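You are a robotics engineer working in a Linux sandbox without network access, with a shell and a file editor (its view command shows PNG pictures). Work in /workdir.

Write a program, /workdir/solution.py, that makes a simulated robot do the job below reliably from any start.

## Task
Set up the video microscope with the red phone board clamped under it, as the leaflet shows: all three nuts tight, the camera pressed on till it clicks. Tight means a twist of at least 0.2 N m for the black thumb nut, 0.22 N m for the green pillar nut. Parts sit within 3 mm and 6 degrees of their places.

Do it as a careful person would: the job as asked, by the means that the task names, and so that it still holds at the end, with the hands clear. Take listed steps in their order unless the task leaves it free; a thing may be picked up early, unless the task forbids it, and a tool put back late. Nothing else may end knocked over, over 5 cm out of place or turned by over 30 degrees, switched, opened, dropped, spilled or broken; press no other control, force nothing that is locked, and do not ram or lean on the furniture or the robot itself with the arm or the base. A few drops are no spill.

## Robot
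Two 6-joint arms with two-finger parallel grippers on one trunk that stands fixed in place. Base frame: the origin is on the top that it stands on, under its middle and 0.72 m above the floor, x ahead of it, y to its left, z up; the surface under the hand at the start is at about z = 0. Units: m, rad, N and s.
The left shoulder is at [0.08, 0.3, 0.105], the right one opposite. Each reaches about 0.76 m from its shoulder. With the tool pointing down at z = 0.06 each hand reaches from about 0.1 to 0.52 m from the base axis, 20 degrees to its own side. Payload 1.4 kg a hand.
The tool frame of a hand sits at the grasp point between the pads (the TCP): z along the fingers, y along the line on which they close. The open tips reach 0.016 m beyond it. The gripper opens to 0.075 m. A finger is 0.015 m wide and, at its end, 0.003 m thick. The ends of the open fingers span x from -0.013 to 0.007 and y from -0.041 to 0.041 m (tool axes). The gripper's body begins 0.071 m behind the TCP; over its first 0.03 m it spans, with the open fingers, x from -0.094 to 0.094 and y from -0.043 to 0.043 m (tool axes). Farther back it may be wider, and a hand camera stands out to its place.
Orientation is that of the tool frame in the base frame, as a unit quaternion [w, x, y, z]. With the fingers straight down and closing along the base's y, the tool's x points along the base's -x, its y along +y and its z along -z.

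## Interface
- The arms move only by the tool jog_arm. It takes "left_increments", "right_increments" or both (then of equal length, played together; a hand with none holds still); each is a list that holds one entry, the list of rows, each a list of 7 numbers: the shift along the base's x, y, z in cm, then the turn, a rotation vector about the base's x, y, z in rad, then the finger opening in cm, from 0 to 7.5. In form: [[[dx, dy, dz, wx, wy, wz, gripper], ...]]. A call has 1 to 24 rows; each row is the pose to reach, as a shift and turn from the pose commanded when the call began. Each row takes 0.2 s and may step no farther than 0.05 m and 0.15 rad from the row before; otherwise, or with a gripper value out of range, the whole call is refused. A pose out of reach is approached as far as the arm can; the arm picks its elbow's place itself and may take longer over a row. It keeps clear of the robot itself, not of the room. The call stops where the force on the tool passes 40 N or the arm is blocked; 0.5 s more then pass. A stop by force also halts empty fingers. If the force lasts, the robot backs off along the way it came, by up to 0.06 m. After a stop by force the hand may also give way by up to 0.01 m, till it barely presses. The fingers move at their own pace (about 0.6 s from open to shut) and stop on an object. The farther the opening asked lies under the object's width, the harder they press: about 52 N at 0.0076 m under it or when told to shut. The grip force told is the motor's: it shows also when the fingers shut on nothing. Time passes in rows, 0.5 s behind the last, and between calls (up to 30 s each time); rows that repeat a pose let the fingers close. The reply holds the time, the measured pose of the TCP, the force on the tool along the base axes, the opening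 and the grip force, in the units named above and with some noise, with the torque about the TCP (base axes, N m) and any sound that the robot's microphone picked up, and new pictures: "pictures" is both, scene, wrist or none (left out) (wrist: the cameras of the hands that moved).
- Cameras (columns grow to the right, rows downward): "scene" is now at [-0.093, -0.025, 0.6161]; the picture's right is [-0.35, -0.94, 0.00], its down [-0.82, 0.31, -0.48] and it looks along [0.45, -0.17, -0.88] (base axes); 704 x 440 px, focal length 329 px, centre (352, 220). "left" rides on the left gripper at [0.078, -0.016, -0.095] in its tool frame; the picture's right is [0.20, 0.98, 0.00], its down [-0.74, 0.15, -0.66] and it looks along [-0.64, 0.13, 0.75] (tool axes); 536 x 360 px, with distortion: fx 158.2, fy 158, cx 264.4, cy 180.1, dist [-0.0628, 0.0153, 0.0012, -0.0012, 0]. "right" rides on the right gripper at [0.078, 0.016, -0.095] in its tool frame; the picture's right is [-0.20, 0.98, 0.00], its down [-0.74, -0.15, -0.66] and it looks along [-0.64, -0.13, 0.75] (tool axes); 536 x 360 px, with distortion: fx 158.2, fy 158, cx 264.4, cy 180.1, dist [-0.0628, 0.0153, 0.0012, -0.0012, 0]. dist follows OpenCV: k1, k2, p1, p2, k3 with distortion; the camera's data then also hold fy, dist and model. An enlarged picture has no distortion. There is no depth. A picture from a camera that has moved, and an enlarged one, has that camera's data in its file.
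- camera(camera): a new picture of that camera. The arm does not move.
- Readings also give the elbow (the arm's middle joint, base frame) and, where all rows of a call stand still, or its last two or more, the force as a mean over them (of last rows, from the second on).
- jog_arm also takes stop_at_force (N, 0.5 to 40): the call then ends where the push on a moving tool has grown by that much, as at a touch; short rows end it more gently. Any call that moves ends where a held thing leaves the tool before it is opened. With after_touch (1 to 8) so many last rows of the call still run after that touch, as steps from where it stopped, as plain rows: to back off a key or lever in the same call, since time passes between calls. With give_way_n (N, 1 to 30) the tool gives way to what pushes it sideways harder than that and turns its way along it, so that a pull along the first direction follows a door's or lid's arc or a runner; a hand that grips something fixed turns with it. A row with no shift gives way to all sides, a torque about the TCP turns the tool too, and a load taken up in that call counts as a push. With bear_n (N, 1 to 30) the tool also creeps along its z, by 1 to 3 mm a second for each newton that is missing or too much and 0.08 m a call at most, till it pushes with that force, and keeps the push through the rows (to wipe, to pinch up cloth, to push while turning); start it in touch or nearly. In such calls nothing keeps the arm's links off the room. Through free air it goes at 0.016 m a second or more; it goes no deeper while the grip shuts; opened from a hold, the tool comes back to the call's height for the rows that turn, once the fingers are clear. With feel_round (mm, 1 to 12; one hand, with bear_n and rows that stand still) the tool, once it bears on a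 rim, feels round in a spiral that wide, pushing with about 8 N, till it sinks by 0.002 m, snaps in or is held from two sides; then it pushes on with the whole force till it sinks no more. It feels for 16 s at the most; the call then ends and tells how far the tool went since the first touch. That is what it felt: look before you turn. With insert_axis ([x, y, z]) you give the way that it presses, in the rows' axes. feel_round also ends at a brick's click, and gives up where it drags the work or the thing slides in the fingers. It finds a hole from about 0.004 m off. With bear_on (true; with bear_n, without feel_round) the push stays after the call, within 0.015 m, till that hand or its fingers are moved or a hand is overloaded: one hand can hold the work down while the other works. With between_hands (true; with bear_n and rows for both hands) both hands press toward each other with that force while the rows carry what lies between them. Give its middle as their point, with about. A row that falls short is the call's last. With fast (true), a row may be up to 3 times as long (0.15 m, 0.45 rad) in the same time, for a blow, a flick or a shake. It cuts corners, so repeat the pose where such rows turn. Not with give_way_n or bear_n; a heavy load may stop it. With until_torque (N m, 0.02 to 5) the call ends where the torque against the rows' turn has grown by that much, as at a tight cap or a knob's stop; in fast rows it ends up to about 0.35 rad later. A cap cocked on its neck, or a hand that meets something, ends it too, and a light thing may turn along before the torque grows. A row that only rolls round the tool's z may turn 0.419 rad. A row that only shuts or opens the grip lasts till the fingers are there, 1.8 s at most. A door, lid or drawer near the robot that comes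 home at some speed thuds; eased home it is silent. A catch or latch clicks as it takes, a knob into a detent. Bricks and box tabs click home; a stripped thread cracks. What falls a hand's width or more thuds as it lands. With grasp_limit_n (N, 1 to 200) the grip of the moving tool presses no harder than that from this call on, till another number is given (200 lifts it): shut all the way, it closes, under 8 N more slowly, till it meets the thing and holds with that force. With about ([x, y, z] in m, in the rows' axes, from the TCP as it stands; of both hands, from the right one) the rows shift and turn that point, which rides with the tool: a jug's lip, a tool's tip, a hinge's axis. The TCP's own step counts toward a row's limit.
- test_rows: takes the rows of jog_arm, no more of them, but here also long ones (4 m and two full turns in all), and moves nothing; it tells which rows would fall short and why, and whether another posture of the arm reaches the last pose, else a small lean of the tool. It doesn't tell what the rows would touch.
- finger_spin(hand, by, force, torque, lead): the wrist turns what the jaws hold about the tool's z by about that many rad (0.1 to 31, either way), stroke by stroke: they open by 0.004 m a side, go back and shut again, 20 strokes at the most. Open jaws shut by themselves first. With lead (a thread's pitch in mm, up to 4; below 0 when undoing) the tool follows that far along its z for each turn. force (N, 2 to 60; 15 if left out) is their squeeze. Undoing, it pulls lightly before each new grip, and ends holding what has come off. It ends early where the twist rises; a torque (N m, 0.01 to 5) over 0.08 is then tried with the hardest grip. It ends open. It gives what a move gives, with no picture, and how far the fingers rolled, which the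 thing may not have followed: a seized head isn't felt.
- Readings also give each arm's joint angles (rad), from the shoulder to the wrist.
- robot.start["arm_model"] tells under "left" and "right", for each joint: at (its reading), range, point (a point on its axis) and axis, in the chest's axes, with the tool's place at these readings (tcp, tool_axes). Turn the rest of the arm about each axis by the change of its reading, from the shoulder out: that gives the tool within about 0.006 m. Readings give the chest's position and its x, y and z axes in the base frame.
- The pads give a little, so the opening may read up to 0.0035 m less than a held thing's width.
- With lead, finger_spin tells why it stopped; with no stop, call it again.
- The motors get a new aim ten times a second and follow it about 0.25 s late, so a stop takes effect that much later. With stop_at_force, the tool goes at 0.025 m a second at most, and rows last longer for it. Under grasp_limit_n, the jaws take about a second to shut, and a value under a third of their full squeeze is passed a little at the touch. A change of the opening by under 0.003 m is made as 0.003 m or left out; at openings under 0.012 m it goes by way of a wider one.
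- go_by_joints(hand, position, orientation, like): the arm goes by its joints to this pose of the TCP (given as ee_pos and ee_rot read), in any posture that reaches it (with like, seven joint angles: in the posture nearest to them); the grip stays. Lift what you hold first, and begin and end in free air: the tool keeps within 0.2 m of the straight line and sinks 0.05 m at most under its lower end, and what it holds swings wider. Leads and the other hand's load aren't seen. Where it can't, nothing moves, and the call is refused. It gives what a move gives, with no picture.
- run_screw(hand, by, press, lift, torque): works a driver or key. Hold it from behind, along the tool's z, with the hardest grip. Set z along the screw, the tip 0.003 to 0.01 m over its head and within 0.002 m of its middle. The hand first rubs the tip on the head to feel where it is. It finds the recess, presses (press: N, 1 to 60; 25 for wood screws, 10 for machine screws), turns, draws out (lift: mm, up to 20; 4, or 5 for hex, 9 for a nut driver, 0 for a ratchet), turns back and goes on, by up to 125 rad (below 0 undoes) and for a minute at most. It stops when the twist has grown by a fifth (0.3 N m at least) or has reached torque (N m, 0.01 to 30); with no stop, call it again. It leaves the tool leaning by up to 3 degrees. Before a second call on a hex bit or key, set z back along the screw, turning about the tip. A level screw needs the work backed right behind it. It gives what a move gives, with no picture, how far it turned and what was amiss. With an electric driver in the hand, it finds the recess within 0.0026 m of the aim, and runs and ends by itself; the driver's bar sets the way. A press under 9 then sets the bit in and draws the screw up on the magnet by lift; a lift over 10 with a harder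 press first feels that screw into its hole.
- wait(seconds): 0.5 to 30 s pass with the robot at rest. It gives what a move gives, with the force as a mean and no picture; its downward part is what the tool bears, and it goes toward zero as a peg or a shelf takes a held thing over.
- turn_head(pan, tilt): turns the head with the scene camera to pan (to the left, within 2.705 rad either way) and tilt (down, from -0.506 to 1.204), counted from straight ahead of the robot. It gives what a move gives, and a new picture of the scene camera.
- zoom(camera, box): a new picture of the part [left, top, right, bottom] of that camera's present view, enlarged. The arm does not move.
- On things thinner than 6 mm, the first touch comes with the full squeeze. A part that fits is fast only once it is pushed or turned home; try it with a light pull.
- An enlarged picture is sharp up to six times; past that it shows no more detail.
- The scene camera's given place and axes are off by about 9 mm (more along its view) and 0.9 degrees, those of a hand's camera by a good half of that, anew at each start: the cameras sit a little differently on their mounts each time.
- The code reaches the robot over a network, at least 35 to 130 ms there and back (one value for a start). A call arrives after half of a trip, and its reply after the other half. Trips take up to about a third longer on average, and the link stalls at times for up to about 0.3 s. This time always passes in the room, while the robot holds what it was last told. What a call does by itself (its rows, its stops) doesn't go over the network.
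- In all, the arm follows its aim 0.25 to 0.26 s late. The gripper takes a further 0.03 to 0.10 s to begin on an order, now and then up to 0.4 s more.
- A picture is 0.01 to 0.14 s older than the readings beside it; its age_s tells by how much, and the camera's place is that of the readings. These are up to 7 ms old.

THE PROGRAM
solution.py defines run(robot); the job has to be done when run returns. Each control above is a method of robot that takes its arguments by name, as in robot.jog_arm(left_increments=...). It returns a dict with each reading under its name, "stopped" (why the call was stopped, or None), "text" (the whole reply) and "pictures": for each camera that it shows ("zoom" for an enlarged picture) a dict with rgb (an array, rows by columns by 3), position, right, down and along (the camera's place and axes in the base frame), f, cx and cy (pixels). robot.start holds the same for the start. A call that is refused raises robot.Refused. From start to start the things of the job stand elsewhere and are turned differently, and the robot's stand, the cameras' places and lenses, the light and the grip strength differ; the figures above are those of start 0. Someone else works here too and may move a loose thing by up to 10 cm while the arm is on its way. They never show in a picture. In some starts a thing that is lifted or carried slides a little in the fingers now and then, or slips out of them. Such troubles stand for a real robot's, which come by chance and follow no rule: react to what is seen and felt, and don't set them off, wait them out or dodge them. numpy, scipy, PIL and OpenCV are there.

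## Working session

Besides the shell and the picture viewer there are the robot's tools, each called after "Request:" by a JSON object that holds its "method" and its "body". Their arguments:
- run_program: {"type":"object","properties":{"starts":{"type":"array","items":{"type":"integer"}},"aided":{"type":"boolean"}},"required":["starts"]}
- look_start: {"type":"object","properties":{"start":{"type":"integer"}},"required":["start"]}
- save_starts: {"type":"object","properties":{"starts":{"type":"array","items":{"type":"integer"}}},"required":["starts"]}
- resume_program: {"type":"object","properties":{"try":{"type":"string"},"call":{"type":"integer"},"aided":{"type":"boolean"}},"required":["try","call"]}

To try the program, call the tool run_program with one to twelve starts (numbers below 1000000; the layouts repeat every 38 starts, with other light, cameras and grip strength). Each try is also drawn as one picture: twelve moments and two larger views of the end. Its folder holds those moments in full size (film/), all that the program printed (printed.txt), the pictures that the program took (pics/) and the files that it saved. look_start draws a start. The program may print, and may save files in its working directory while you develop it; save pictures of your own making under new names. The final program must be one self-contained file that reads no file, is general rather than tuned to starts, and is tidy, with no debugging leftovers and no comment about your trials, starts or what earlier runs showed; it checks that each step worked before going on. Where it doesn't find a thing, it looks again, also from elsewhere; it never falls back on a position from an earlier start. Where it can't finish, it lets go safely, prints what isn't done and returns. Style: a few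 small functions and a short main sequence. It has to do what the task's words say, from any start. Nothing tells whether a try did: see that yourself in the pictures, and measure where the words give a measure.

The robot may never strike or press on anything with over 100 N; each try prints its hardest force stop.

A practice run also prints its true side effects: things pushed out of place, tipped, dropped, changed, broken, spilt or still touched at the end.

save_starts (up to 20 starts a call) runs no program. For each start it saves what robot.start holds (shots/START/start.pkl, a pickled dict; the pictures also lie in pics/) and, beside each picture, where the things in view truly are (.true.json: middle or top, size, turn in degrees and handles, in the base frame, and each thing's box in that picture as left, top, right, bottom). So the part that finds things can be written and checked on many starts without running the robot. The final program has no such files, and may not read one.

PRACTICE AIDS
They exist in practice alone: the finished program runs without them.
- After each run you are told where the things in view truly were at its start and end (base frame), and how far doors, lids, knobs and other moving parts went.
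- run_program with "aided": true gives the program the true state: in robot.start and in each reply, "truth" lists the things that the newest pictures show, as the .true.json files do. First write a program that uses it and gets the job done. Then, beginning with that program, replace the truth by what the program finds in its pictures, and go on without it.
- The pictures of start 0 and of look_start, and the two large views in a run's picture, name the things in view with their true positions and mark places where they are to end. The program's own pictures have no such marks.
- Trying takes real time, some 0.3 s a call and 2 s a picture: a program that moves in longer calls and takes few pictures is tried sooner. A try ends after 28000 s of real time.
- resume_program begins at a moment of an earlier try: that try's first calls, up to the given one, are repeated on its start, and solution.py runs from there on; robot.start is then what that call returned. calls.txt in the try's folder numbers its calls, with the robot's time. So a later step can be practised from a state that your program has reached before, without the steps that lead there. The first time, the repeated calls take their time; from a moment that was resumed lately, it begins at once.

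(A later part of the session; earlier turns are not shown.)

```bash
cd /workdir; cat dev/src/00_base* dev/src/10_solid* dev/src/15_models*
```

```text
"""Sets up the video microscope as its leaflet shows.

Every part has a small solid model. Its place is found by fitting that model's edges to enlarged pictures, both
where it lies and in the fingers, and it is then steered onto its seat relative to the stand seen in the same view.
Lengths are in mm, angles in rad; poses are 4 x 4 matrices in the base frame.
"""
import math
from contextlib import contextmanager, suppress
from dataclasses import dataclass, replace
from functools import lru_cache
from itertools import islice, product

import cv2
import numpy as np
from scipy import ndimage
from scipy.sparse.csgraph import dijkstra
from scipy.spatial.distance import cdist
from scipy.spatial.transform import Rotation

PI = math.pi
UP = np.array([0.0, 0.0, 1.0])


class Trouble(Exception):
    """A step did not work out."""


class Hopeless(Exception):
    """The job cannot go on."""


# ---------------------------------------------------------------- poses

def rx(a):
    c, s = math.cos(a), math.sin(a)
    return np.array([[1, 0, 0], [0, c, -s], [0, s, c]])


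def ry(a):
    c, s = math.cos(a), math.sin(a)
    return np.array([[c, 0, s], [0, 1, 0], [-s, 0, c]])


def rz(a):
    c, s = math.cos(a), math.sin(a)
    return np.array([[c, -s, 0], [s, c, 0], [0, 0, 1]])


def rot(vector):
    return cv2.Rodrigues(np.array(vector, float))[0]


def rotvec(R):
    return Rotation.from_matrix(R).as_rotvec()


def pose(p=(0, 0, 0), R=None):
    T = np.eye(4)
    T[:3, 3] = p
    if R is not None:
        T[:3, :3] = R
    return T


def inv(T):
    return pose(-T[:3, :3].T @ T[:3, 3], T[:3, :3].T)


def apply(T, points):
    return np.asarray(points) @ T[:3, :3].T + T[:3, 3]


def moved(T, d):
    """T shifted by d[:3] and turned about its own origin by d[3:], both in the axes that T is given in."""
    return pose(T[:3, 3] + d[:3], rot(d[3:]) @ T[:3, :3])


def gap(A, B):
    """The move that takes A to B."""
    return np.r_[B[:3, 3] - A[:3, 3], rotvec(B[:3, :3] @ A[:3, :3].T)]


def lifted(T, height):
    return pose(T[:3, 3] + UP * height, T[:3, :3])


def backed(T, distance):
    return T @ pose((0, 0, -distance))


def yaw_of(T):
    return math.atan2(T[1, 0] - T[0, 1], T[0, 0] + T[1, 1])


def levelled(T, like):
    """The pose like, shifted and turned on the level to where T is."""
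    return pose((*T[:2, 3], like[2, 3]), rz(yaw_of(T @ inv(like))) @ like[:3, :3])


def norm(v):
    return float(np.linalg.norm(v))


def unit(v):
    return v / np.maximum(np.linalg.norm(v, axis=-1, keepdims=True), 1e-9)


def dots(a, b):
    return np.einsum('...i,...i->...', a, b)


# ---------------------------------------------------------------- solids

def rect(x0, x1, y0, y1, radius=0.0):
    """A rectangle's outline, anticlockwise, with corners of that radius."""
    x0, x1 = sorted((x0, x1))
    y0, y1 = sorted((y0, y1))
    arc = np.linspace(0, PI / 2, 5 if radius > 3 else 4 if radius else 1)
    corners = (x1 - radius, y1 - radius), (x0 + radius, y1 - radius), (x0 + radius, y0 + radius), (x1 - radius, y0 + radius)
    return np.array([(x + radius * math.cos(a + k * PI / 2), y + radius * math.sin(a + k * PI / 2))
                     for k, (x, y) in enumerate(corners) for a in arc])


def square(side, radius=0.0, x=0.0):
    return rect(x - side / 2, x + side / 2, -side / 2, side / 2, radius)


def disc(radius, x=0.0, y=0.0):
    count = 16 if radius < 6 else 32
    a = np.arange(count) * 2 * PI / count
    return np.c_[np.cos(a), np.sin(a)] * radius * (1 + (PI / count) ** 2 / 3) + (x, y)


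class Solid:
    """A convex block between two heights, with holes (outline, floor height) going down from its top."""

    def __init__(self, outline, z0, z1, colour, top=None, holes=(), fillet=0.0, at=None, edges=True, metal=False):
        self.at = np.eye(4) if at is None else at
        self.colour, self.fillet, self.metal, self.rims = np.array(colour, float), fillet, metal, []
        self.decal = self.at[:3, 2] * (z1 - z0 < 0.3)
        self.corners, self.planes = self.block(outline, outline if top is None else top, z0, z1, 1)
        self.holes = [self.block(hole, hole, floor, z1, -1, floor <= z0)[1] for hole, floor in holes]
        self.middle = (self.corners.max(0) + self.corners.min(0)) / 2
        self.radius = np.linalg.norm(self.corners - self.middle, axis=1).max()
        if not edges:
            self.rims = []

    def block(self, lower, upper, z0, z1, sign, through=True):
        """Corners and planes of the block (sign 1) or of a hole (-1); its edges are added to self.rims."""
        lo, hi = (apply(self.at, np.c_[outline, np.full(len(outline), z)]) for outline, z in ((lower, z0), (upper, z1)))
        lo_next, hi_next = np.roll(lo, -1, 0), np.roll(hi, -1, 0)
        sides = unit(np.cross(hi_next - lo, hi - lo_next))
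        up = np.tile(self.at[:3, 2], (len(lo), 1))
        self.rims.append((hi, hi_next, up, sign * sides))
        if through:
            self.rims.append((lo, lo_next, -up, sign * sides))
        if sign > 0:
            self.rims.append((lo, hi, sides, np.roll(sides, 1, 0)))
        normals = np.r_[sides, up[:1], -up[:1]]
        extra = 0.01 * (sign < 0)
        return np.r_[lo, hi], (normals, np.r_[dots(sides, lo + hi_next) / 2, up[0] @ hi[0] + extra, extra - up[0] @ lo[0]])

    def hit(self, origin, rays):
        """Depth, surface normal and whether that is inside a hole, for rays from one origin."""
        def span(planes):
            normals, offsets = planes
            slope = rays @ normals.T
            t = (offsets - normals @ origin) / np.where(np.abs(slope) < 1e-9, 1e-9, slope)
            enter, leave = np.where(slope < 0, t, -np.inf), np.where(slope >= 0, t, np.inf)
            return enter.max(1), leave.min(1), normals[enter.argmax(1)], normals[leave.argmin(1)]

        near, far, normal, _ = span(self.planes)
        inner = np.zeros(len(rays), bool)
        for hole in self.holes:
            enter, leave, _, wall = span(hole)
            inside = (enter <= near) & (near < leave)
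            near, normal, inner = np.where(inside, leave, near), np.where(inside[:, None], -wall, normal), inner | inside
        return np.where((near < far) & (near > 0), near, np.inf), normal, inner


class Shape:
    """A thing made of solids, with points spread along all their edges."""

    def __init__(self, solids, spacing=1.2):
        self.solids = solids
        self.corners = np.concatenate([s.corners for s in solids])
        self.lo, self.hi = self.corners.min(0), self.corners.max(0)
        self.middle, self.radius = (self.lo + self.hi) / 2, norm(self.hi - self.lo) / 2
        self.centres, self.radii = np.array([s.middle for s in solids]), np.array([s.radius for s in solids])
        self.normals, self.offsets = (np.concatenate(column) for column in zip(*[s.planes for s in solids]))
        self.starts = np.cumsum([0] + [len(s.planes[1]) for s in solids[:-1]])
        rims = [(*rim, *(np.array([trait] * len(rim[0])) for trait in (s.fillet, s.metal, s.decal))) for s in solids for rim in s.rims]
        if rims:
            a, b, n1, n2, fillet, metal, decal = (np.concatenate(column) for column in zip(*rims))
            length = np.linalg.norm(b - a, axis=1)
            count = np.clip(length / spacing + 0.637, 1, 80).astype(int)
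            edge = np.repeat(np.arange(len(a)), count)
            share = (np.arange(len(edge)) - np.repeat(np.cumsum(count) - count, count) + 0.5) / count[edge]
            self.points = a[edge] + (b - a)[edge] * share[:, None]
            self.along, self.n1, self.n2 = unit(b - a)[edge], n1[edge], n2[edge]
            self.fillet, self.metal, self.decal, self.length = fillet[edge], metal[edge], decal[edge], (length / count)[edge]
            self.sketch = self.points[::len(self.points) // 70 + 1]

    def distance(self, points):
        """How far the points are from it at least; its holes count as filled."""
        return np.maximum.reduceat(points @ self.normals.T - self.offsets, self.starts, axis=1).min(1)


class Zone:
    """All within a radius of the stretch from a to b, which lies along an axis."""

    def __init__(self, a, b, radius):
        self.ends, self.radius, self.lo, self.hi = (a, b), radius, np.subtract(a, radius), np.add(b, radius)

    def distance(self, points):
        return np.linalg.norm(points - np.clip(points, *self.ends), axis=1) - self.radius


TABLE_COLOUR = np.array([134.0, 158.0, 149.0])


def cast(scene, origin, rays):
    """Depth, rough colour and index in the scene (a list of (shape, pose); -1 is the table) that the rays meet."""
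    depth, colour = np.full(len(rays), np.inf), np.tile(TABLE_COLOUR, (len(rays), 1))
    owner = np.full(len(rays), -1)
    for index, (shape, T) in enumerate(scene):
        o, d = (origin - T[:3, 3]) @ T[:3, :3], rays @ T[:3, :3]
        toward = shape.centres - o
        near = (d @ toward.T) ** 2 > dots(toward, toward) - shape.radii ** 2
        for k in np.flatnonzero(near.any(0)):
            rows = np.flatnonzero(near[:, k])
            t, normal, inner = shape.solids[k].hit(o, d[rows])
            first = t < depth[rows]
            shade = (0.58 + 0.42 * (normal[first] @ T[2, :3])) * np.where(inner[first], 0.6, 1)
            rows = rows[first]
            depth[rows], colour[rows], owner[rows] = t[first], shape.solids[k].colour * shade[:, None], index
    return depth, colour, owner


# ---------------------------------------------------------------- the kit

WHITE, BLACK, STEEL, GREY = (228, 230, 230), (62, 62, 68), (185, 188, 194), (118, 125, 145)
TEAL, RED, GOLD, ORANGE = (60, 160, 175), (160, 65, 65), (215, 185, 90), (210, 110, 55)
GREEN, BLUE, YELLOW, BRIGHT = (40, 140, 72), (30, 72, 158), (235, 215, 95), (250, 255, 255)
PILLAR_X, PILLAR_TOP, STUD_Y, STUD_TOP = 83.0, 199.0, 66.0, 46.5


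def corner_guides(inner, outer, start, z0, z1, colour):
    """The four L-shaped guides round a seat."""
    legs = (inner[0], outer[0], start[1], outer[1]), (start[0], outer[0], inner[1], outer[1])
    return [Solid(rect(sx * x0, sx * x1, sy * y0, sy * y1), z0, z1, colour, fillet=0.3)
            for sx in (1, -1) for sy in (1, -1) for x0, x1, y0, y1 in legs]


def pin(radius, x, y, z0, z1):
    return Solid(disc(radius, x, y), z0, z1, STEEL, edges=False)


def sleeve(height, colour):
    return Solid(square(30, 2), 0, height, colour, holes=[(square(20.5), 0)], fillet=0.1)


def nut(radius, hub, bore, colour):
    return Shape([Solid(disc(radius), 5, 15, colour, holes=[(disc(bore), 0)], fillet=0.6), Solid(disc(hub), 0, 5, colour, holes=[(disc(bore), 0)], fillet=0.4)])


def stand_shape():
    """Its origin is on the table under the middle of the board's seat, and x points at the pillar."""
    solids = [Solid(rect(-55, 105, -100, 100, 10), 0, 16, WHITE, fillet=1.5),
              *corner_guides((29.2, 52.7), (31.5, 55.5), (16.5, 40.5), 16, 20.6, BLACK),
              Solid(square(20, 0, PILLAR_X), 16, 172, (235, 238, 242), metal=True),
              Solid(square(20, 0, PILLAR_X), 172, 177, (200, 203, 210), top=square(14, 0, PILLAR_X), edges=False),
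              pin(4, PILLAR_X, 0, 177, PILLAR_TOP)]
    for side in (1, -1):
        solids += [Solid(rect(-10, 10, 57.1 * side, 90 * side), 16, 22.6, BLACK, fillet=0.3),
                   pin(3, 0, STUD_Y * side, 22.6, STUD_TOP), pin(2.5, 0, 83 * side, 22.6, 30)]
    return Shape(solids)


STAND = stand_shape()
CRADLE = Shape([Solid(rect(-28, 28, -52, 52, 3), 0, 5, TEAL, fillet=0.3),
                *corner_guides((20.25, 46.2), (23.4, 49.4), (13.3, 39.2), 5, 7, TEAL)])
BOARD = Shape([Solid(rect(-19.9, 19.9, -46, 46, 1.5), 0, 1.7, RED, fillet=0.2), Solid(rect(-14.3, 15.1, 11.7, 35.5), 1.7, 2.6, STEEL),
               Solid(rect(2.5, 15.2, -12.3, 6.6), 1.7, 2.6, STEEL), Solid(rect(-12.8, 1.4, -30.4, -15.9), 1.7, 2.2, BLACK)])
CLAMP = Shape([Solid(rect(-10, 10, -25, 24), 0, 8, GOLD, holes=[(disc(3.6), 0), (disc(3, 0, 17), 0)], fillet=0.3)])
THUMB_NUT, PILLAR_NUT = nut(13.1, 6, 3.3, BLACK), nut(17.1, 7.7, 4.3, GREEN)
LONG_SPACER, SHORT_SPACER = Shape([sleeve(55, BLACK)]), Shape([sleeve(20, ORANGE)])
WASHER = Shape([Solid(disc(16), 0, 5, (195, 198, 208), holes=[(disc(4.6), 0)], fillet=0.3, metal=True)])
LAMP = Shape([sleeve(22, WHITE), Solid(rect(-56, -15, -8, 8), 0, 12, WHITE, fillet=0.8),
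              Solid(disc(29, -PILLAR_X), 0, 16, WHITE, holes=[(disc(18.9, -PILLAR_X), 0)], fillet=0.5),
              Solid(disc(26.9, -PILLAR_X), 16, 16.2, YELLOW, holes=[(disc(20.9, -PILLAR_X), 16)])])
FOCUS_ARM = Shape([sleeve(40, GREY), Solid(rect(-42, -15, -13, 13), 0, 40, GREY, fillet=1.5),
                   Solid(rect(-60, -42, -9, 9), 0, 18, GREY, fillet=0.5),
                   Solid(disc(26, -PILLAR_X), 0, 18, GREY, holes=[(disc(18.4, -PILLAR_X), 0)], fillet=0.1),
                   Solid(disc(12), -25, 25, BLACK, at=pose((-29, 0, 22), rx(PI / 2)))])
BRACKET = Shape([sleeve(24, BLACK), Solid(rect(-8, 8, -26, -15), 0, 24, BLACK, fillet=0.5),
                 Solid(rect(-10.4, 10.4, -143, -26), 0, 24, BLACK, holes=[(rect(-7.6, 7.6, -140, -28.6), 5)], fillet=0.3)])
LENS = Shape([Solid(disc(18), 0, 35, BLACK), Solid(disc(22), 35, 66.8, BLACK), Solid(disc(22), 66.8, 69.4, BRIGHT),
              Solid(disc(22), 69.4, 75.5, BLACK, fillet=0.3), Solid(disc(12.4), 75.5, 84, BLACK),
              Solid(disc(12.4), 84, 86, STEEL, top=disc(9.7)), Solid(disc(9), 86, 86.1, (45, 55, 125))])
CAMERA = Shape([Solid(disc(22), 0, 26.1, BLUE), Solid(disc(22), 26.1, 27.6, BRIGHT), Solid(disc(22), 27.6, 36, BLUE),
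                Solid(disc(22), 36, 40, BLUE, top=disc(19)), Solid(disc(12), 40, 40.1, (80, 80, 88))])
MONITOR = Shape([Solid(rect(-7, 7, -55, 55), 0, 78, WHITE, fillet=2, metal=True),
                 Solid(rect(23.9, 73.7, -48.8, 48.8), 7, 7.2, (55, 65, 62), at=pose(R=ry(-PI / 2)))])
BLOCK = Shape([Solid(rect(-13, 13, -42, 42, 3), 0, 8, BLACK, fillet=0.5)])
HOLDER = Shape([Solid(rect(-18, 18, -40, 40, 2), 0, 4, BLACK, fillet=0.4),
                *[Solid(rect(7.7 * side, 11 * side, -35, 35), 4, 17, BLACK, fillet=0.4) for side in (1, -1)]])


# ---------------------------------------------------------------- the robot's own shape

FINGER = np.array([[-62, -95, 3.5, 30], [-45, -59.5, 3, 21.9], [-10.9, -27.8, 0.4, 7.8], [16, -5.3, 0, 3.2]])
FINGER_EDGE, TIP = 7.0, 16.0        # FINGER's rows: z, least x, inner and outer face; its other edge is straight


@lru_cache(maxsize=64)
def fingers(opening, grown=0.0):
    """The two fingers in the tool frame."""
    solids = []
    for side in (1, -1):
        levels = [rect(x - grown, FINGER_EDGE + grown, side * (opening / 2 + inner), side * (opening / 2 + outer + grown))
                  for _, x, inner, outer in FINGER]
        solids += [Solid(levels[k], FINGER[k, 0], FINGER[k + 1, 0] + grown * (k == 2), (50, 50, 54), top=levels[k + 1],
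                         fillet=0.8, edges=k > 0 and not grown) for k in range(3)]
    return Shape(solids)


def bar(radius, z0, z1, x=0.0, y=0.0, at=None):
    return Solid(square(2 * radius, radius / 2) + (x, y), z0, z1, BLACK, at=at, edges=False)


PALM = Shape([Solid(rect(-99, 9, -48, 48), -112, -60, BLACK, edges=False), bar(33, -170, -112, -44), bar(44, -255, -165, -44),
              Solid(rect(9, 100, -28, 28), -122, -97, BLACK, edges=False)])
UPPER_LINK, FORE_LINK = Shape([bar(36, -32, 190), bar(50, 190, 305)]), Shape([bar(36, -25, 285, -55)])
WRIST_MOTOR = Shape([Solid(rect(-96, -30, -33, 33), -48, 33, BLACK, edges=False)])
FOOT = Shape([bar(40, 0, 135), Solid(rect(-37, 37, -101, 101), 0, 8, BLACK, edges=False)])
FOOT_ZONE, COLUMN_ZONE = Zone((0, -68, 42), (0, 68, 42), 42), Zone((0, 0, 60), (0, 0, 100), 58)    # the robot keeps out of these
MAST = Shape([bar(54, 0, 15), bar(38, 15, 70), bar(24, 50, 560, at=pose(R=ry(-0.31)))]), pose((14, 0, 0))


def padded(radius):
    return radius + np.minimum(0.3 * radius, 5)


@lru_cache(maxsize=64)
def hand_balls(opening, camera_y):
    """Balls (x, y, z, radius) that fill the gripper and its camera, in the tool frame."""
    balls = []
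    for z in (14.4, 9, 2, -6, -15, -25, -37, -50):
        x, inner, outer = (np.interp(z, FINGER[:, 0], FINGER[:, k]) for k in (1, 2, 3))
        r = (outer - inner) / 2
        balls += [(u, side * (opening / 2 + inner + r), z, r) for side in (1, -1)
                  for u in np.linspace(x + r, FINGER_EDGE - r, 3 if z > 0 else 5)]
    balls += [(x, y, -77, 15) for x in np.linspace(-82, -8, 5) for y in (-30, -10, 10, 30)]
    balls += [(x, side * (opening / 2 + 16), -64, 12) for x in (-83, -44, -5) for side in (1, -1)]
    balls += [(-44, 0, -112, 32), (-44, 0, -145, 32), (-82, 0, -102, 14), (-44, 0, -180, 44)]
    return np.array(balls + [(79, camera_y, -97, 13), (92, camera_y, -117, 13), (58, camera_y / 2, -110, 14), (26, 0, -110, 14)])
```

```bash
cd /workdir; cat dev/src/20_vision* dev/src/25_search*
```

```text
# ---------------------------------------------------------------- fitting models to pictures

def told_pose(picture):
    """Where the robot says that the picture was taken from."""
    return pose(1000 * np.array(picture['position']), rot(rotvec(np.array([picture['right'], picture['down'], picture['along']]).T)))


class View:
    """An undistorted picture and the pose T of its camera."""

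    def __init__(self, picture, T=None):
        self.f, self.centre = picture['f'], np.array([picture['cx'], picture['cy']]) - 0.5
        self.told = told_pose(picture)
        self.T = self.told if T is None else T
        self.rgb, self.size = picture['rgb'], np.array(picture['rgb'].shape[1::-1])

    def project(self, points):
        v = (points - self.T[:3, 3]) @ self.T[:3, :3]
        return self.f * v[..., :2] / np.maximum(v[..., 2:], 1e-3) + self.centre

    def rays(self, pixels):
        v = (np.asarray(pixels, float) - self.centre) / self.f
        return unit(np.concatenate([v, np.ones_like(v[..., :1])], -1)) @ self.T[:3, :3].T

    def on_level(self, pixels, z):
        rays = self.rays(pixels)
        return self.T[:3, 3] + rays * (z - self.T[2, 3]) / np.minimum(rays[..., 2:], -1e-3)

    def scale(self, point):
        """Pixels per mm at that point."""
        return self.f / max((point - self.T[:3, 3]) @ self.T[:3, 2], 20.0)

    def inside(self, pixels, margin=3):
        return ((pixels > margin) & (pixels < self.size - 1 - margin)).all(-1)

    def colours(self, pixels, blur=0.7):
        """The blurred picture's colours at a table of pixels."""
        at = np.clip(pixels, 0, self.size - 1)
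        lo, hi = np.maximum(at.min((0, 1)) - 3 * blur - 2, 0).astype(int), (at.max((0, 1)) + 3 * blur + 3).astype(int)
        crop = cv2.GaussianBlur(self.rgb[lo[1]:hi[1], lo[0]:hi[0]].astype(np.float32), (0, 0), blur)
        return cv2.remap(crop, (at - lo).astype(np.float32), None, cv2.INTER_LINEAR, borderMode=cv2.BORDER_REPLICATE)


class Edges:
    """Those edge points of a shape at pose T that the view should show, and the change of colour across each."""

    def __init__(self, view, shape, T, others=(), most=420, faint=False):
        eye = apply(inv(T), view.T[:3, 3])
        sight = unit(shape.points - eye)
        front1, front2 = dots(sight, shape.n1) < 0, dots(sight, shape.n2) < 0
        outline = front1 != front2
        height = shape.points @ np.round(T[2, :3])
        resting = T[2, 3] + height.min() < 9.5 and np.abs(T[2, :3]).max() > 0.9
        shadowed = resting & (height < height.min() + 0.2) & ~shape.metal
        mirroring = dots(sight + 0.35 * shape.decal, shape.decal) > 0                # a decal seen from far aside
        rows = np.flatnonzero(~shadowed & ~mirroring & (outline | (front1 & (dots(shape.n1, shape.n2) < 0.85))))
        rows = rows[view.inside(view.project(apply(T, shape.points[rows])), 4)]
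        seen = view.f * np.linalg.norm(np.cross(shape.along[rows], sight[rows]), axis=1) / np.linalg.norm(shape.points[rows] - eye, axis=1)
        reach = np.cumsum(shape.length[rows] * seen)
        rows = rows[np.diff(reach // max(3.0, reach.max(initial=0) / (2 * most)), prepend=0) > 0]
        both = shape.n1[rows] + shape.n2[rows]
        grazed = unit(np.cross(shape.along[rows], sight[rows]))
        grazed = np.where(outline[rows, None], grazed * np.sign(dots(grazed, both))[:, None], unit(both))
        rounding = shape.fillet[rows, None] * (grazed - both / (1 + dots(shape.n1[rows], shape.n2[rows]))[:, None])
        sharp = apply(T, shape.points[rows])
        pixels = view.project(sharp)
        tangent = unit(view.project(sharp + 0.1 * shape.along[rows] @ T[:3, :3].T) - pixels)
        normal = tangent[:, ::-1] * (1, -1)
        rays = view.rays(np.concatenate([pixels, pixels + 1.6 * normal, pixels - 1.6 * normal]))
        depth, colour, owner = (a.reshape(3, len(rows), *a.shape[1:]) for a in cast([(shape, T), *others], view.T[:3, 3], rays))
        distance = np.linalg.norm(sharp - view.T[:3, 3], axis=1)
        hidden = (depth[0] < distance - 0.6) | ((owner[1:] > 0) & (depth[1:] < distance - 3)).any(0)
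        change = colour[1] - colour[2]
        metal = change.any(1) | (np.abs(np.diff(depth[1:].clip(max=1e4), axis=0)[0]) > 2) if faint else (shape.metal & outline)[rows]
        plain = metal | (np.linalg.norm(change, axis=1) > 0.16 * colour[1:].mean((0, 2)) + 8)
        keep = ~hidden & plain & (owner[1:] == 0).any(0)
        self.view, self.rows, self.normal, self.change = view, rows[keep], normal[keep], change[keep]
        self.local, self.outward, self.metal = (shape.points[rows] + rounding)[keep], grazed[keep], metal[keep]

    def match(self, steps):
        """How far these steps of colour across the edges go the expected way; round what shines any way will do."""
        along = np.maximum(dots(steps, unit(self.change)[:, None]), 0)
        return np.where(self.metal[:, None], np.linalg.norm(steps, axis=2), along)

    def jacobian(self, T):
        """Pixels of the points, and how they shift across their edges as T is moved and as the shape swells."""
        view, points = self.view, apply(T, self.local)
        v = (points - view.T[:3, 3]) @ view.T[:3, :3]
        slope = np.c_[self.normal, -dots(self.normal, v[:, :2]) / v[:, 2]] * view.f / v[:, 2:] @ view.T[:3, :3].T
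        return view.project(points), np.c_[slope, np.cross(points - T[:3, 3], slope), dots(slope @ T[:3, :3], self.outward)]

    def response(self, pixels, half, blur):
        """How much the picture looks like the expected edge at pixels (points x places x 2); may exceed 1."""
        across = half * self.normal[:, None]
        a, b = self.view.colours(pixels + across, blur), self.view.colours(pixels - across, blur)
        return self.match(a - b) ** 2 / (np.linalg.norm(a - b, axis=2) + 1e-3) / (6 + 0.075 * (a + b).mean(2))

    def peaks(self, T, reach):
        """Offsets across each edge at which the picture has an edge like it, and their weights."""
        pixels, _ = self.jacobian(T)
        steps = np.arange(-reach, reach + 1.0)
        line = pixels[:, None] + steps[None, :, None] * self.normal[:, None]
        sideways = (self.normal[:, ::-1] * (1.5, -1.5))[:, None]
        profile = sum(np.split(self.view.colours(np.concatenate([line - sideways, line, line + sideways])), 3)) / 3
        slope = profile[:, 2:] - profile[:, :-2]
        along = self.match(slope)
        left, mid, right = along[:, :-2], along[:, 1:-1], along[:, 2:]
        strength = mid ** 2 / (np.linalg.norm(slope[:, 1:-1], axis=2) + 1e-3) / (5 + 0.1 * profile[:, 2:-2].mean(2))
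        weight = np.where((mid >= left) & (mid > right), strength ** 2 / (1 + strength ** 2), 0)
        offset = steps[2:-2] + np.clip((right - left) / (2 * (2 * mid - left - right) + 1e-6), -0.5, 0.5)
        best = np.argsort(-weight, axis=1)[:, :5]
        return pixels, np.take_along_axis(offset, best, 1), np.take_along_axis(weight, best, 1)


@dataclass
class Fit:
    T: np.ndarray
    score: float = 0.0                                      # share of the expected edges that were found
    count: int = 0                                          # edge points in sight
    middle: np.ndarray = None                               # where those lie
    info: np.ndarray = None                                 # inverse covariance from the picture
    pull: np.ndarray = None                                 # info times the move that the picture alone asks for


def search_near(view, shape, T, cov, others):
    """The best pose on a grid over what cov allows round T, and the grid's step in pixels."""
    edges = Edges(view, shape, T, others, most=45)
    if len(edges.local) < 6:
        return T, 0.0
    root = np.linalg.cholesky(cov)
    _, sizes, ways = np.linalg.svd(edges.jacobian(T)[1][:, :6] @ root / math.sqrt(len(edges.local)), full_matrices=False)
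    step = 2.5
    while np.prod(2 * np.round(3.2 * sizes / step) + 1) > 4000:
        step *= 1.2
    grid = np.meshgrid(*[np.arange(-n, n + 1) * step / max(size, 1e-6) for size in sizes for n in [round(3.2 * size / step)]])
    grid = np.stack(grid, -1).reshape(-1, 6)
    moves, points = grid @ ways @ root.T, apply(T, edges.local)[:, None]
    response = edges.response(view.project(points + moves[:, :3] + np.cross(moves[:, 3:], points - T[:3, 3])), 0.7 * step, round(step) / 2)
    best = np.argmax((response ** 2 / (1 + response ** 2)).mean(0) - 0.006 * dots(grid, grid))
    return moved(T, moves[best]), step


def refine(view, shape, T, prior, cov, others=(), reaches=(10, 5)):
    """Moves T till the shape's edges lie on those of the picture; prior and cov tell what was known before.

    The shape may swell or shrink a little, since blur and glare make things look larger or smaller.
    """
    stiffness, swell = np.pad(np.linalg.inv(cov), (0, 1)), 0.0
    for reach in reaches:
        edges = Edges(view, shape, T, others)
        if len(edges.local) < 6:
            return Fit(T)
        (_, offset, weight), J, move = edges.peaks(T, reach + 2), edges.jacobian(T)[1], np.r_[np.zeros(6), swell]
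        scale = view.scale(apply(T, edges.local.mean(0)))
        noise = (0.3 ** 2 + (0.08 * scale) ** 2) * max(1, len(J) / 25)
        firmness = np.r_[np.zeros(6), 1 / (0.2 ** 2 + (0.3 / scale) ** 2)]
        for sigma in np.geomspace(max(reach / 2.5, 1.2), 0.9, 7):
            miss = offset - (J @ move)[:, None]
            like = weight * np.exp(-0.5 * (miss / sigma) ** 2)
            share = like / (like.sum(1, keepdims=True) + 0.12) / (noise * sigma)
            info, pull = (J.T * share.sum(1)) @ J + np.diag(firmness), J.T @ (share * miss).sum(1) - firmness * move
            step = np.linalg.solve(info + stiffness, pull + stiffness @ (np.r_[gap(T, prior), 0] - move))
            move += step
        T, swell = moved(T, move[:6]), move[6]
    support = np.minimum((weight * np.exp(-0.5 * (miss / 1.3) ** 2)).max(1) / 0.6, 1)
    drop_swell = np.c_[np.eye(6), -info[:6, 6] / info[6, 6]]
    return Fit(T, float(support.mean()), len(support), apply(T, edges.local.mean(0)), drop_swell @ info[:, :6], drop_swell @ (pull - info @ step))


def evidence(view, shape, T, others):
    """How many bits of edge in the picture the shape at T explains, faint ones too, less those that it lacks."""
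    edges = Edges(view, shape, T, others, 2000, faint=True)
    if len(edges.local) < 6:
        return 0
    pixels, offset, weight = edges.peaks(T, 5)
    weight = weight * np.exp(-offset ** 2 / 8)
    found = weight.max(1) > 0.17
    spots = (pixels + edges.normal * np.take_along_axis(offset, weight.argmax(1)[:, None], 1))[found]
    return (1 / np.maximum(np.clip(1 - cdist(spots, spots) / 4, 0, 1).sum(1), 1)).sum() - 0.8 * (~found).sum()


def locate(view, shape, T, cov, others):
    """Fits the shape to the picture, wherever cov allows it to be round T."""
    start, step = search_near(view, shape, T, cov, others)
    return refine(view, shape, start, T, cov, others, (round(2 * step) + 2, 5))


# ---------------------------------------------------------------- finding things by colour and outline

def tones(rgb):
    """Colours as two ratios and a brightness, all logarithmic."""
    red, green, blue = np.moveaxis(np.log(np.asarray(rgb, np.float32) + 15), -1, 0)
    return np.stack([red - green, blue - green, np.maximum(np.maximum(red, green), blue)], -1)


def likeness(seen, expected):
    """How well tones agree, from 0 to 1; shade and shine change a colour's depth more than its hue."""
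    d, depth = seen - expected, np.hypot(expected[..., 0], expected[..., 1])
    width = 0.085 + 0.07 * (expected[..., 2] < 4.35)
    deeper = dots(d[..., :2], unit(expected[..., :2])) ** 2
    hue = (dots(d[..., :2], d[..., :2]) - deeper) / (width + 0.17 * depth) ** 2
    return np.exp(-0.5 * (hue + deeper / (width + 0.36 * depth) ** 2 + (d[..., 2] / 0.5) ** 2))


def is_mat(seen):
    d = seen - tones(TABLE_COLOUR)
    return (np.hypot(d[..., 0], d[..., 1]) < 0.075) & (d[..., 2] > -0.9) & (d[..., 2] < 0.4)


TABLE_GRID = np.array([(x, y, 0.0) for x in range(-60, 760, 20) for y in range(-900, 700, 20)])


class Survey:
    """A wide view of the table, and which of its pixels show the bare mat, the robot, or a thing already found."""

    def __init__(self, camera, view, robot_bodies):
        self.camera, self.view, self.bodies = camera, view, robot_bodies
        colours = self.lookup(view.rgb, view.project(TABLE_GRID[view.inside(view.project(TABLE_GRID))]))
        mat = TABLE_COLOUR
        for width in (0.09, 0.06, 0.04):
            alike = colours[np.hypot(*(tones(colours) - tones(mat))[:, :2].T) < width]
            mat = np.median(alike, axis=0) if len(alike) else mat
        self.rgb = cv2.transform(cv2.GaussianBlur(view.rgb, (0, 0), 1.0), np.diag(TABLE_COLOUR / mat))
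        self.mat = np.concatenate([is_mat(tones(rows)) for rows in np.array_split(self.rgb, 12)])
        self.robot, self.covered = np.zeros_like(self.mat), np.zeros_like(self.mat)
        for shape, T in robot_bodies:
            for solid in shape.solids:
                self.robot |= self.outline(solid, T, 3)
        _, labels, stats, _ = cv2.connectedComponentsWithStats(np.uint8(self.robot & ~self.mat))
        self.robot &= (stats[:, cv2.CC_STAT_AREA] > 0.02 * labels.size)[labels]          # a small patch beside a link is no part of it
        self.explained = self.robot & ~self.mat

    def outline(self, solid, T, margin):
        mask, corners = np.zeros(self.mat.shape, np.uint8), apply(T, solid.corners)
        corners = corners[(corners - self.view.T[:3, 3]) @ self.view.T[:3, 2] > 15]
        if len(corners):
            hull = cv2.convexHull(np.clip(self.view.project(corners), -20000, 20000).astype(np.int32))
            cv2.fillConvexPoly(mask, hull, 1)
            cv2.polylines(mask, [hull], True, 1, int(2 * margin * self.view.scale(corners.mean(0))) + 1)
        return mask > 0

    def explain(self, shape, T):
        for solid in shape.solids:
            mask = self.outline(solid, T, 4)
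            self.covered |= mask
            self.explained[mask] |= likeness(tones(self.rgb[mask]), tones(0.85 * solid.colour)) > 0.1

    def lookup(self, image, pixels):
        at = np.clip(np.round(pixels).astype(int), 0, self.view.size - 1)
        return image[at[..., 1], at[..., 0]]

    def blots(self, shape, height):
        """Places at that height of the patches that show neither the mat nor anything known, and how well their sizes suit the shape."""
        odd = cv2.morphologyEx(np.uint8(~(self.mat | self.covered | self.robot)), cv2.MORPH_OPEN, np.ones((5, 5)))
        _, _, stats, centres = cv2.connectedComponentsWithStats(odd)
        places = self.view.on_level(centres[1:], height)
        areas = stats[1:, cv2.CC_STAT_AREA] / np.array([self.view.scale(place) for place in places]) ** 2
        return places, np.exp(-np.log(areas / shape.radius ** 2 / 1.5) ** 2)

    def candidates(self, shape, lie, turns, most):
        """Places where the shape's colours fill the space over its footprint and the mat lies round it, the likeliest first."""
        middle, floor, cells = apply(lie, shape.middle), apply(lie, shape.corners)[:, 2].min(), int(1.3 * shape.radius / 3) + 4
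        patch = np.stack(np.meshgrid(*[3.0 * np.arange(-cells, cells + 1)] * 2, [-3000]), -1).reshape(-1, 3)
        depth = cast([(shape, lie)], middle + 3000 * UP, unit(patch))[0].reshape(2 * cells + 1, -1)
        footprint = np.isfinite(depth)
        height = np.median(middle[2] - floor + 3000 - depth[footprint])
        grid = np.stack(np.meshgrid(np.arange(-80, 800, 3.0), np.arange(-950, 750, 3.0), floor), -1)[:, :, 0]
        colours = {tuple(solid.colour) for solid in shape.solids if solid.radius > 0.3 * shape.radius} - {BRIGHT}
        like, mat, sighted = np.ones(grid.shape[:2], np.float32), np.zeros(grid.shape[:2], np.float32), False
        for share in (0.2, 0.5, 0.85) if height > 12 else (0.7,):
            pixels = self.view.project(grid + UP * share * height)
            seen, bare = tones(self.lookup(self.rgb, pixels)), self.lookup(self.mat, pixels)
            known = ~self.lookup(self.explained, pixels) & self.view.inside(pixels)
            alike = np.max([likeness(seen, tones(0.85 * np.array(colour))) for colour in colours], 0)
            like = np.where(known, np.minimum(like, ndimage.grey_closing(2 * alike * ~bare, 3)), like)
            mat, sighted = np.maximum(mat, np.where(known, bare, 0.4)), sighted | known
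        away = 3 * ndimage.distance_transform_edt(~footprint) - 0.2 * height
        strength = np.zeros(like.shape)
        for turn in turns:
            inner, rim = (ndimage.rotate(mask / mask.sum(), -math.degrees(turn), reshape=False, order=1) for mask in (footprint, (away > 2) & (away < 11)))
            filled, unseen = cv2.filter2D(like * sighted, -1, inner), cv2.filter2D(np.float32(~sighted), -1, inner)
            filled += np.minimum(0.4 * unseen, filled) - 0.7 * cv2.filter2D(like * sighted, -1, rim)
            strength = np.maximum(strength, filled * np.minimum(1.6 * cv2.filter2D(mat, -1, rim), 1))
        peaks = (strength == ndimage.maximum_filter(strength, int(shape.radius / 3) + 3)) & (strength > max(0.05, 0.3 * strength.max()))
        return grid[peaks][np.argsort(-strength[peaks])[:most]]

    def agreement(self, shape, T, shifts):
        """How much the picture looks like the shape at T, for each of these level shifts."""
        view, middle = self.view, apply(T, shape.middle)
        corners, rim = view.project(apply(T, shape.corners)), 5 * view.scale(middle)
        lo, hi = corners.min(0) - rim, corners.max(0) + rim
        step = math.sqrt(np.prod(hi - lo) / 400)
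        pixels = np.stack(np.meshgrid(np.arange(lo[0], hi[0], step), np.arange(lo[1], hi[1], step)), -1)
        _, colour, owner = cast([(shape, T)], view.T[:3, 3], view.rays(pixels.reshape(-1, 2)))
        inside = (owner == 0).reshape(pixels.shape[:2])
        distance, nearest = ndimage.distance_transform_edt(~inside, return_indices=True)
        used = distance <= max(rim / step, 1)
        expected, inside = tones(colour).reshape(*inside.shape, 3)[nearest[0], nearest[1]][used], inside[used]
        at = pixels[used] + (view.project(middle + shifts) - view.project(middle))[:, None]
        like = likeness(tones(self.lookup(self.rgb, at)), expected) * ~self.lookup(self.mat, at)
        like = np.where(self.lookup(self.explained, at) | ~view.inside(at, 0), 0.25, like)
        return like @ np.where(inside, 1 / max(inside.sum(), 1), -0.7 / max((~inside).sum(), 1))

    def find(self, thing, lie, others):
        """The best fit of a thing that lies so, turned any way, with its merit. What has fallen may lie aslant or on top of something."""
        shape, symmetry, aslant = thing.shape, thing.symmetry if abs(lie[2, 2]) > 0.7 else 1, 0.012 + 0.09 * thing.dropped
        reach = np.linspace(-1, 1, 9) * max(0.22 * shape.radius, 6)
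        shifts = np.array([(x, y, 0) for x in reach for y in reach])
        turns = np.arange(0, 2 * PI / symmetry - 0.01, min(11 / shape.radius, 0.26))
        blots, suits = self.blots(shape, apply(lie, shape.middle)[2])
        guesses = []
        for place in (*self.candidates(shape, lie, turns, 5), *blots[np.argsort(-suits)[:min(3, (suits > 0.4).sum())]]):
            for turn in turns:
                T = pose(R=rz(turn)) @ lie
                T[:2, 3] += (place - apply(T, shape.middle))[:2]
                agreement = self.agreement(shape, T, shifts)
                guesses.append((agreement.max(), pose(shifts[agreement.argmax()]) @ T))
        best, tried = (0.0, None), []
        for _, T in sorted(guesses, key=lambda guess: -guess[0]):
            if len(tried) < 6 and all(norm(gap(T, U) * (1, 1, 1, 0, 0, 30)) > 14 for U in tried):
                tried.append(T)
                T = pose(shifts[self.agreement(shape, T, shifts).argmax()]) @ T
                doubt = max(2.5, 0.04 * shape.radius)
                cov = spread((doubt, doubt, 2 + 6 * thing.dropped), (aslant, aslant, 0.07 if len(turns) > 1 else 0.001))
                fit = locate(self.view, shape, T, cov, others)
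                merit = fit.score * self.agreement(shape, fit.T, np.zeros((1, 3)))[0] * (fit.count > 12)
                best = max(best, (merit, fit), key=lambda found: found[0])
        return best
```

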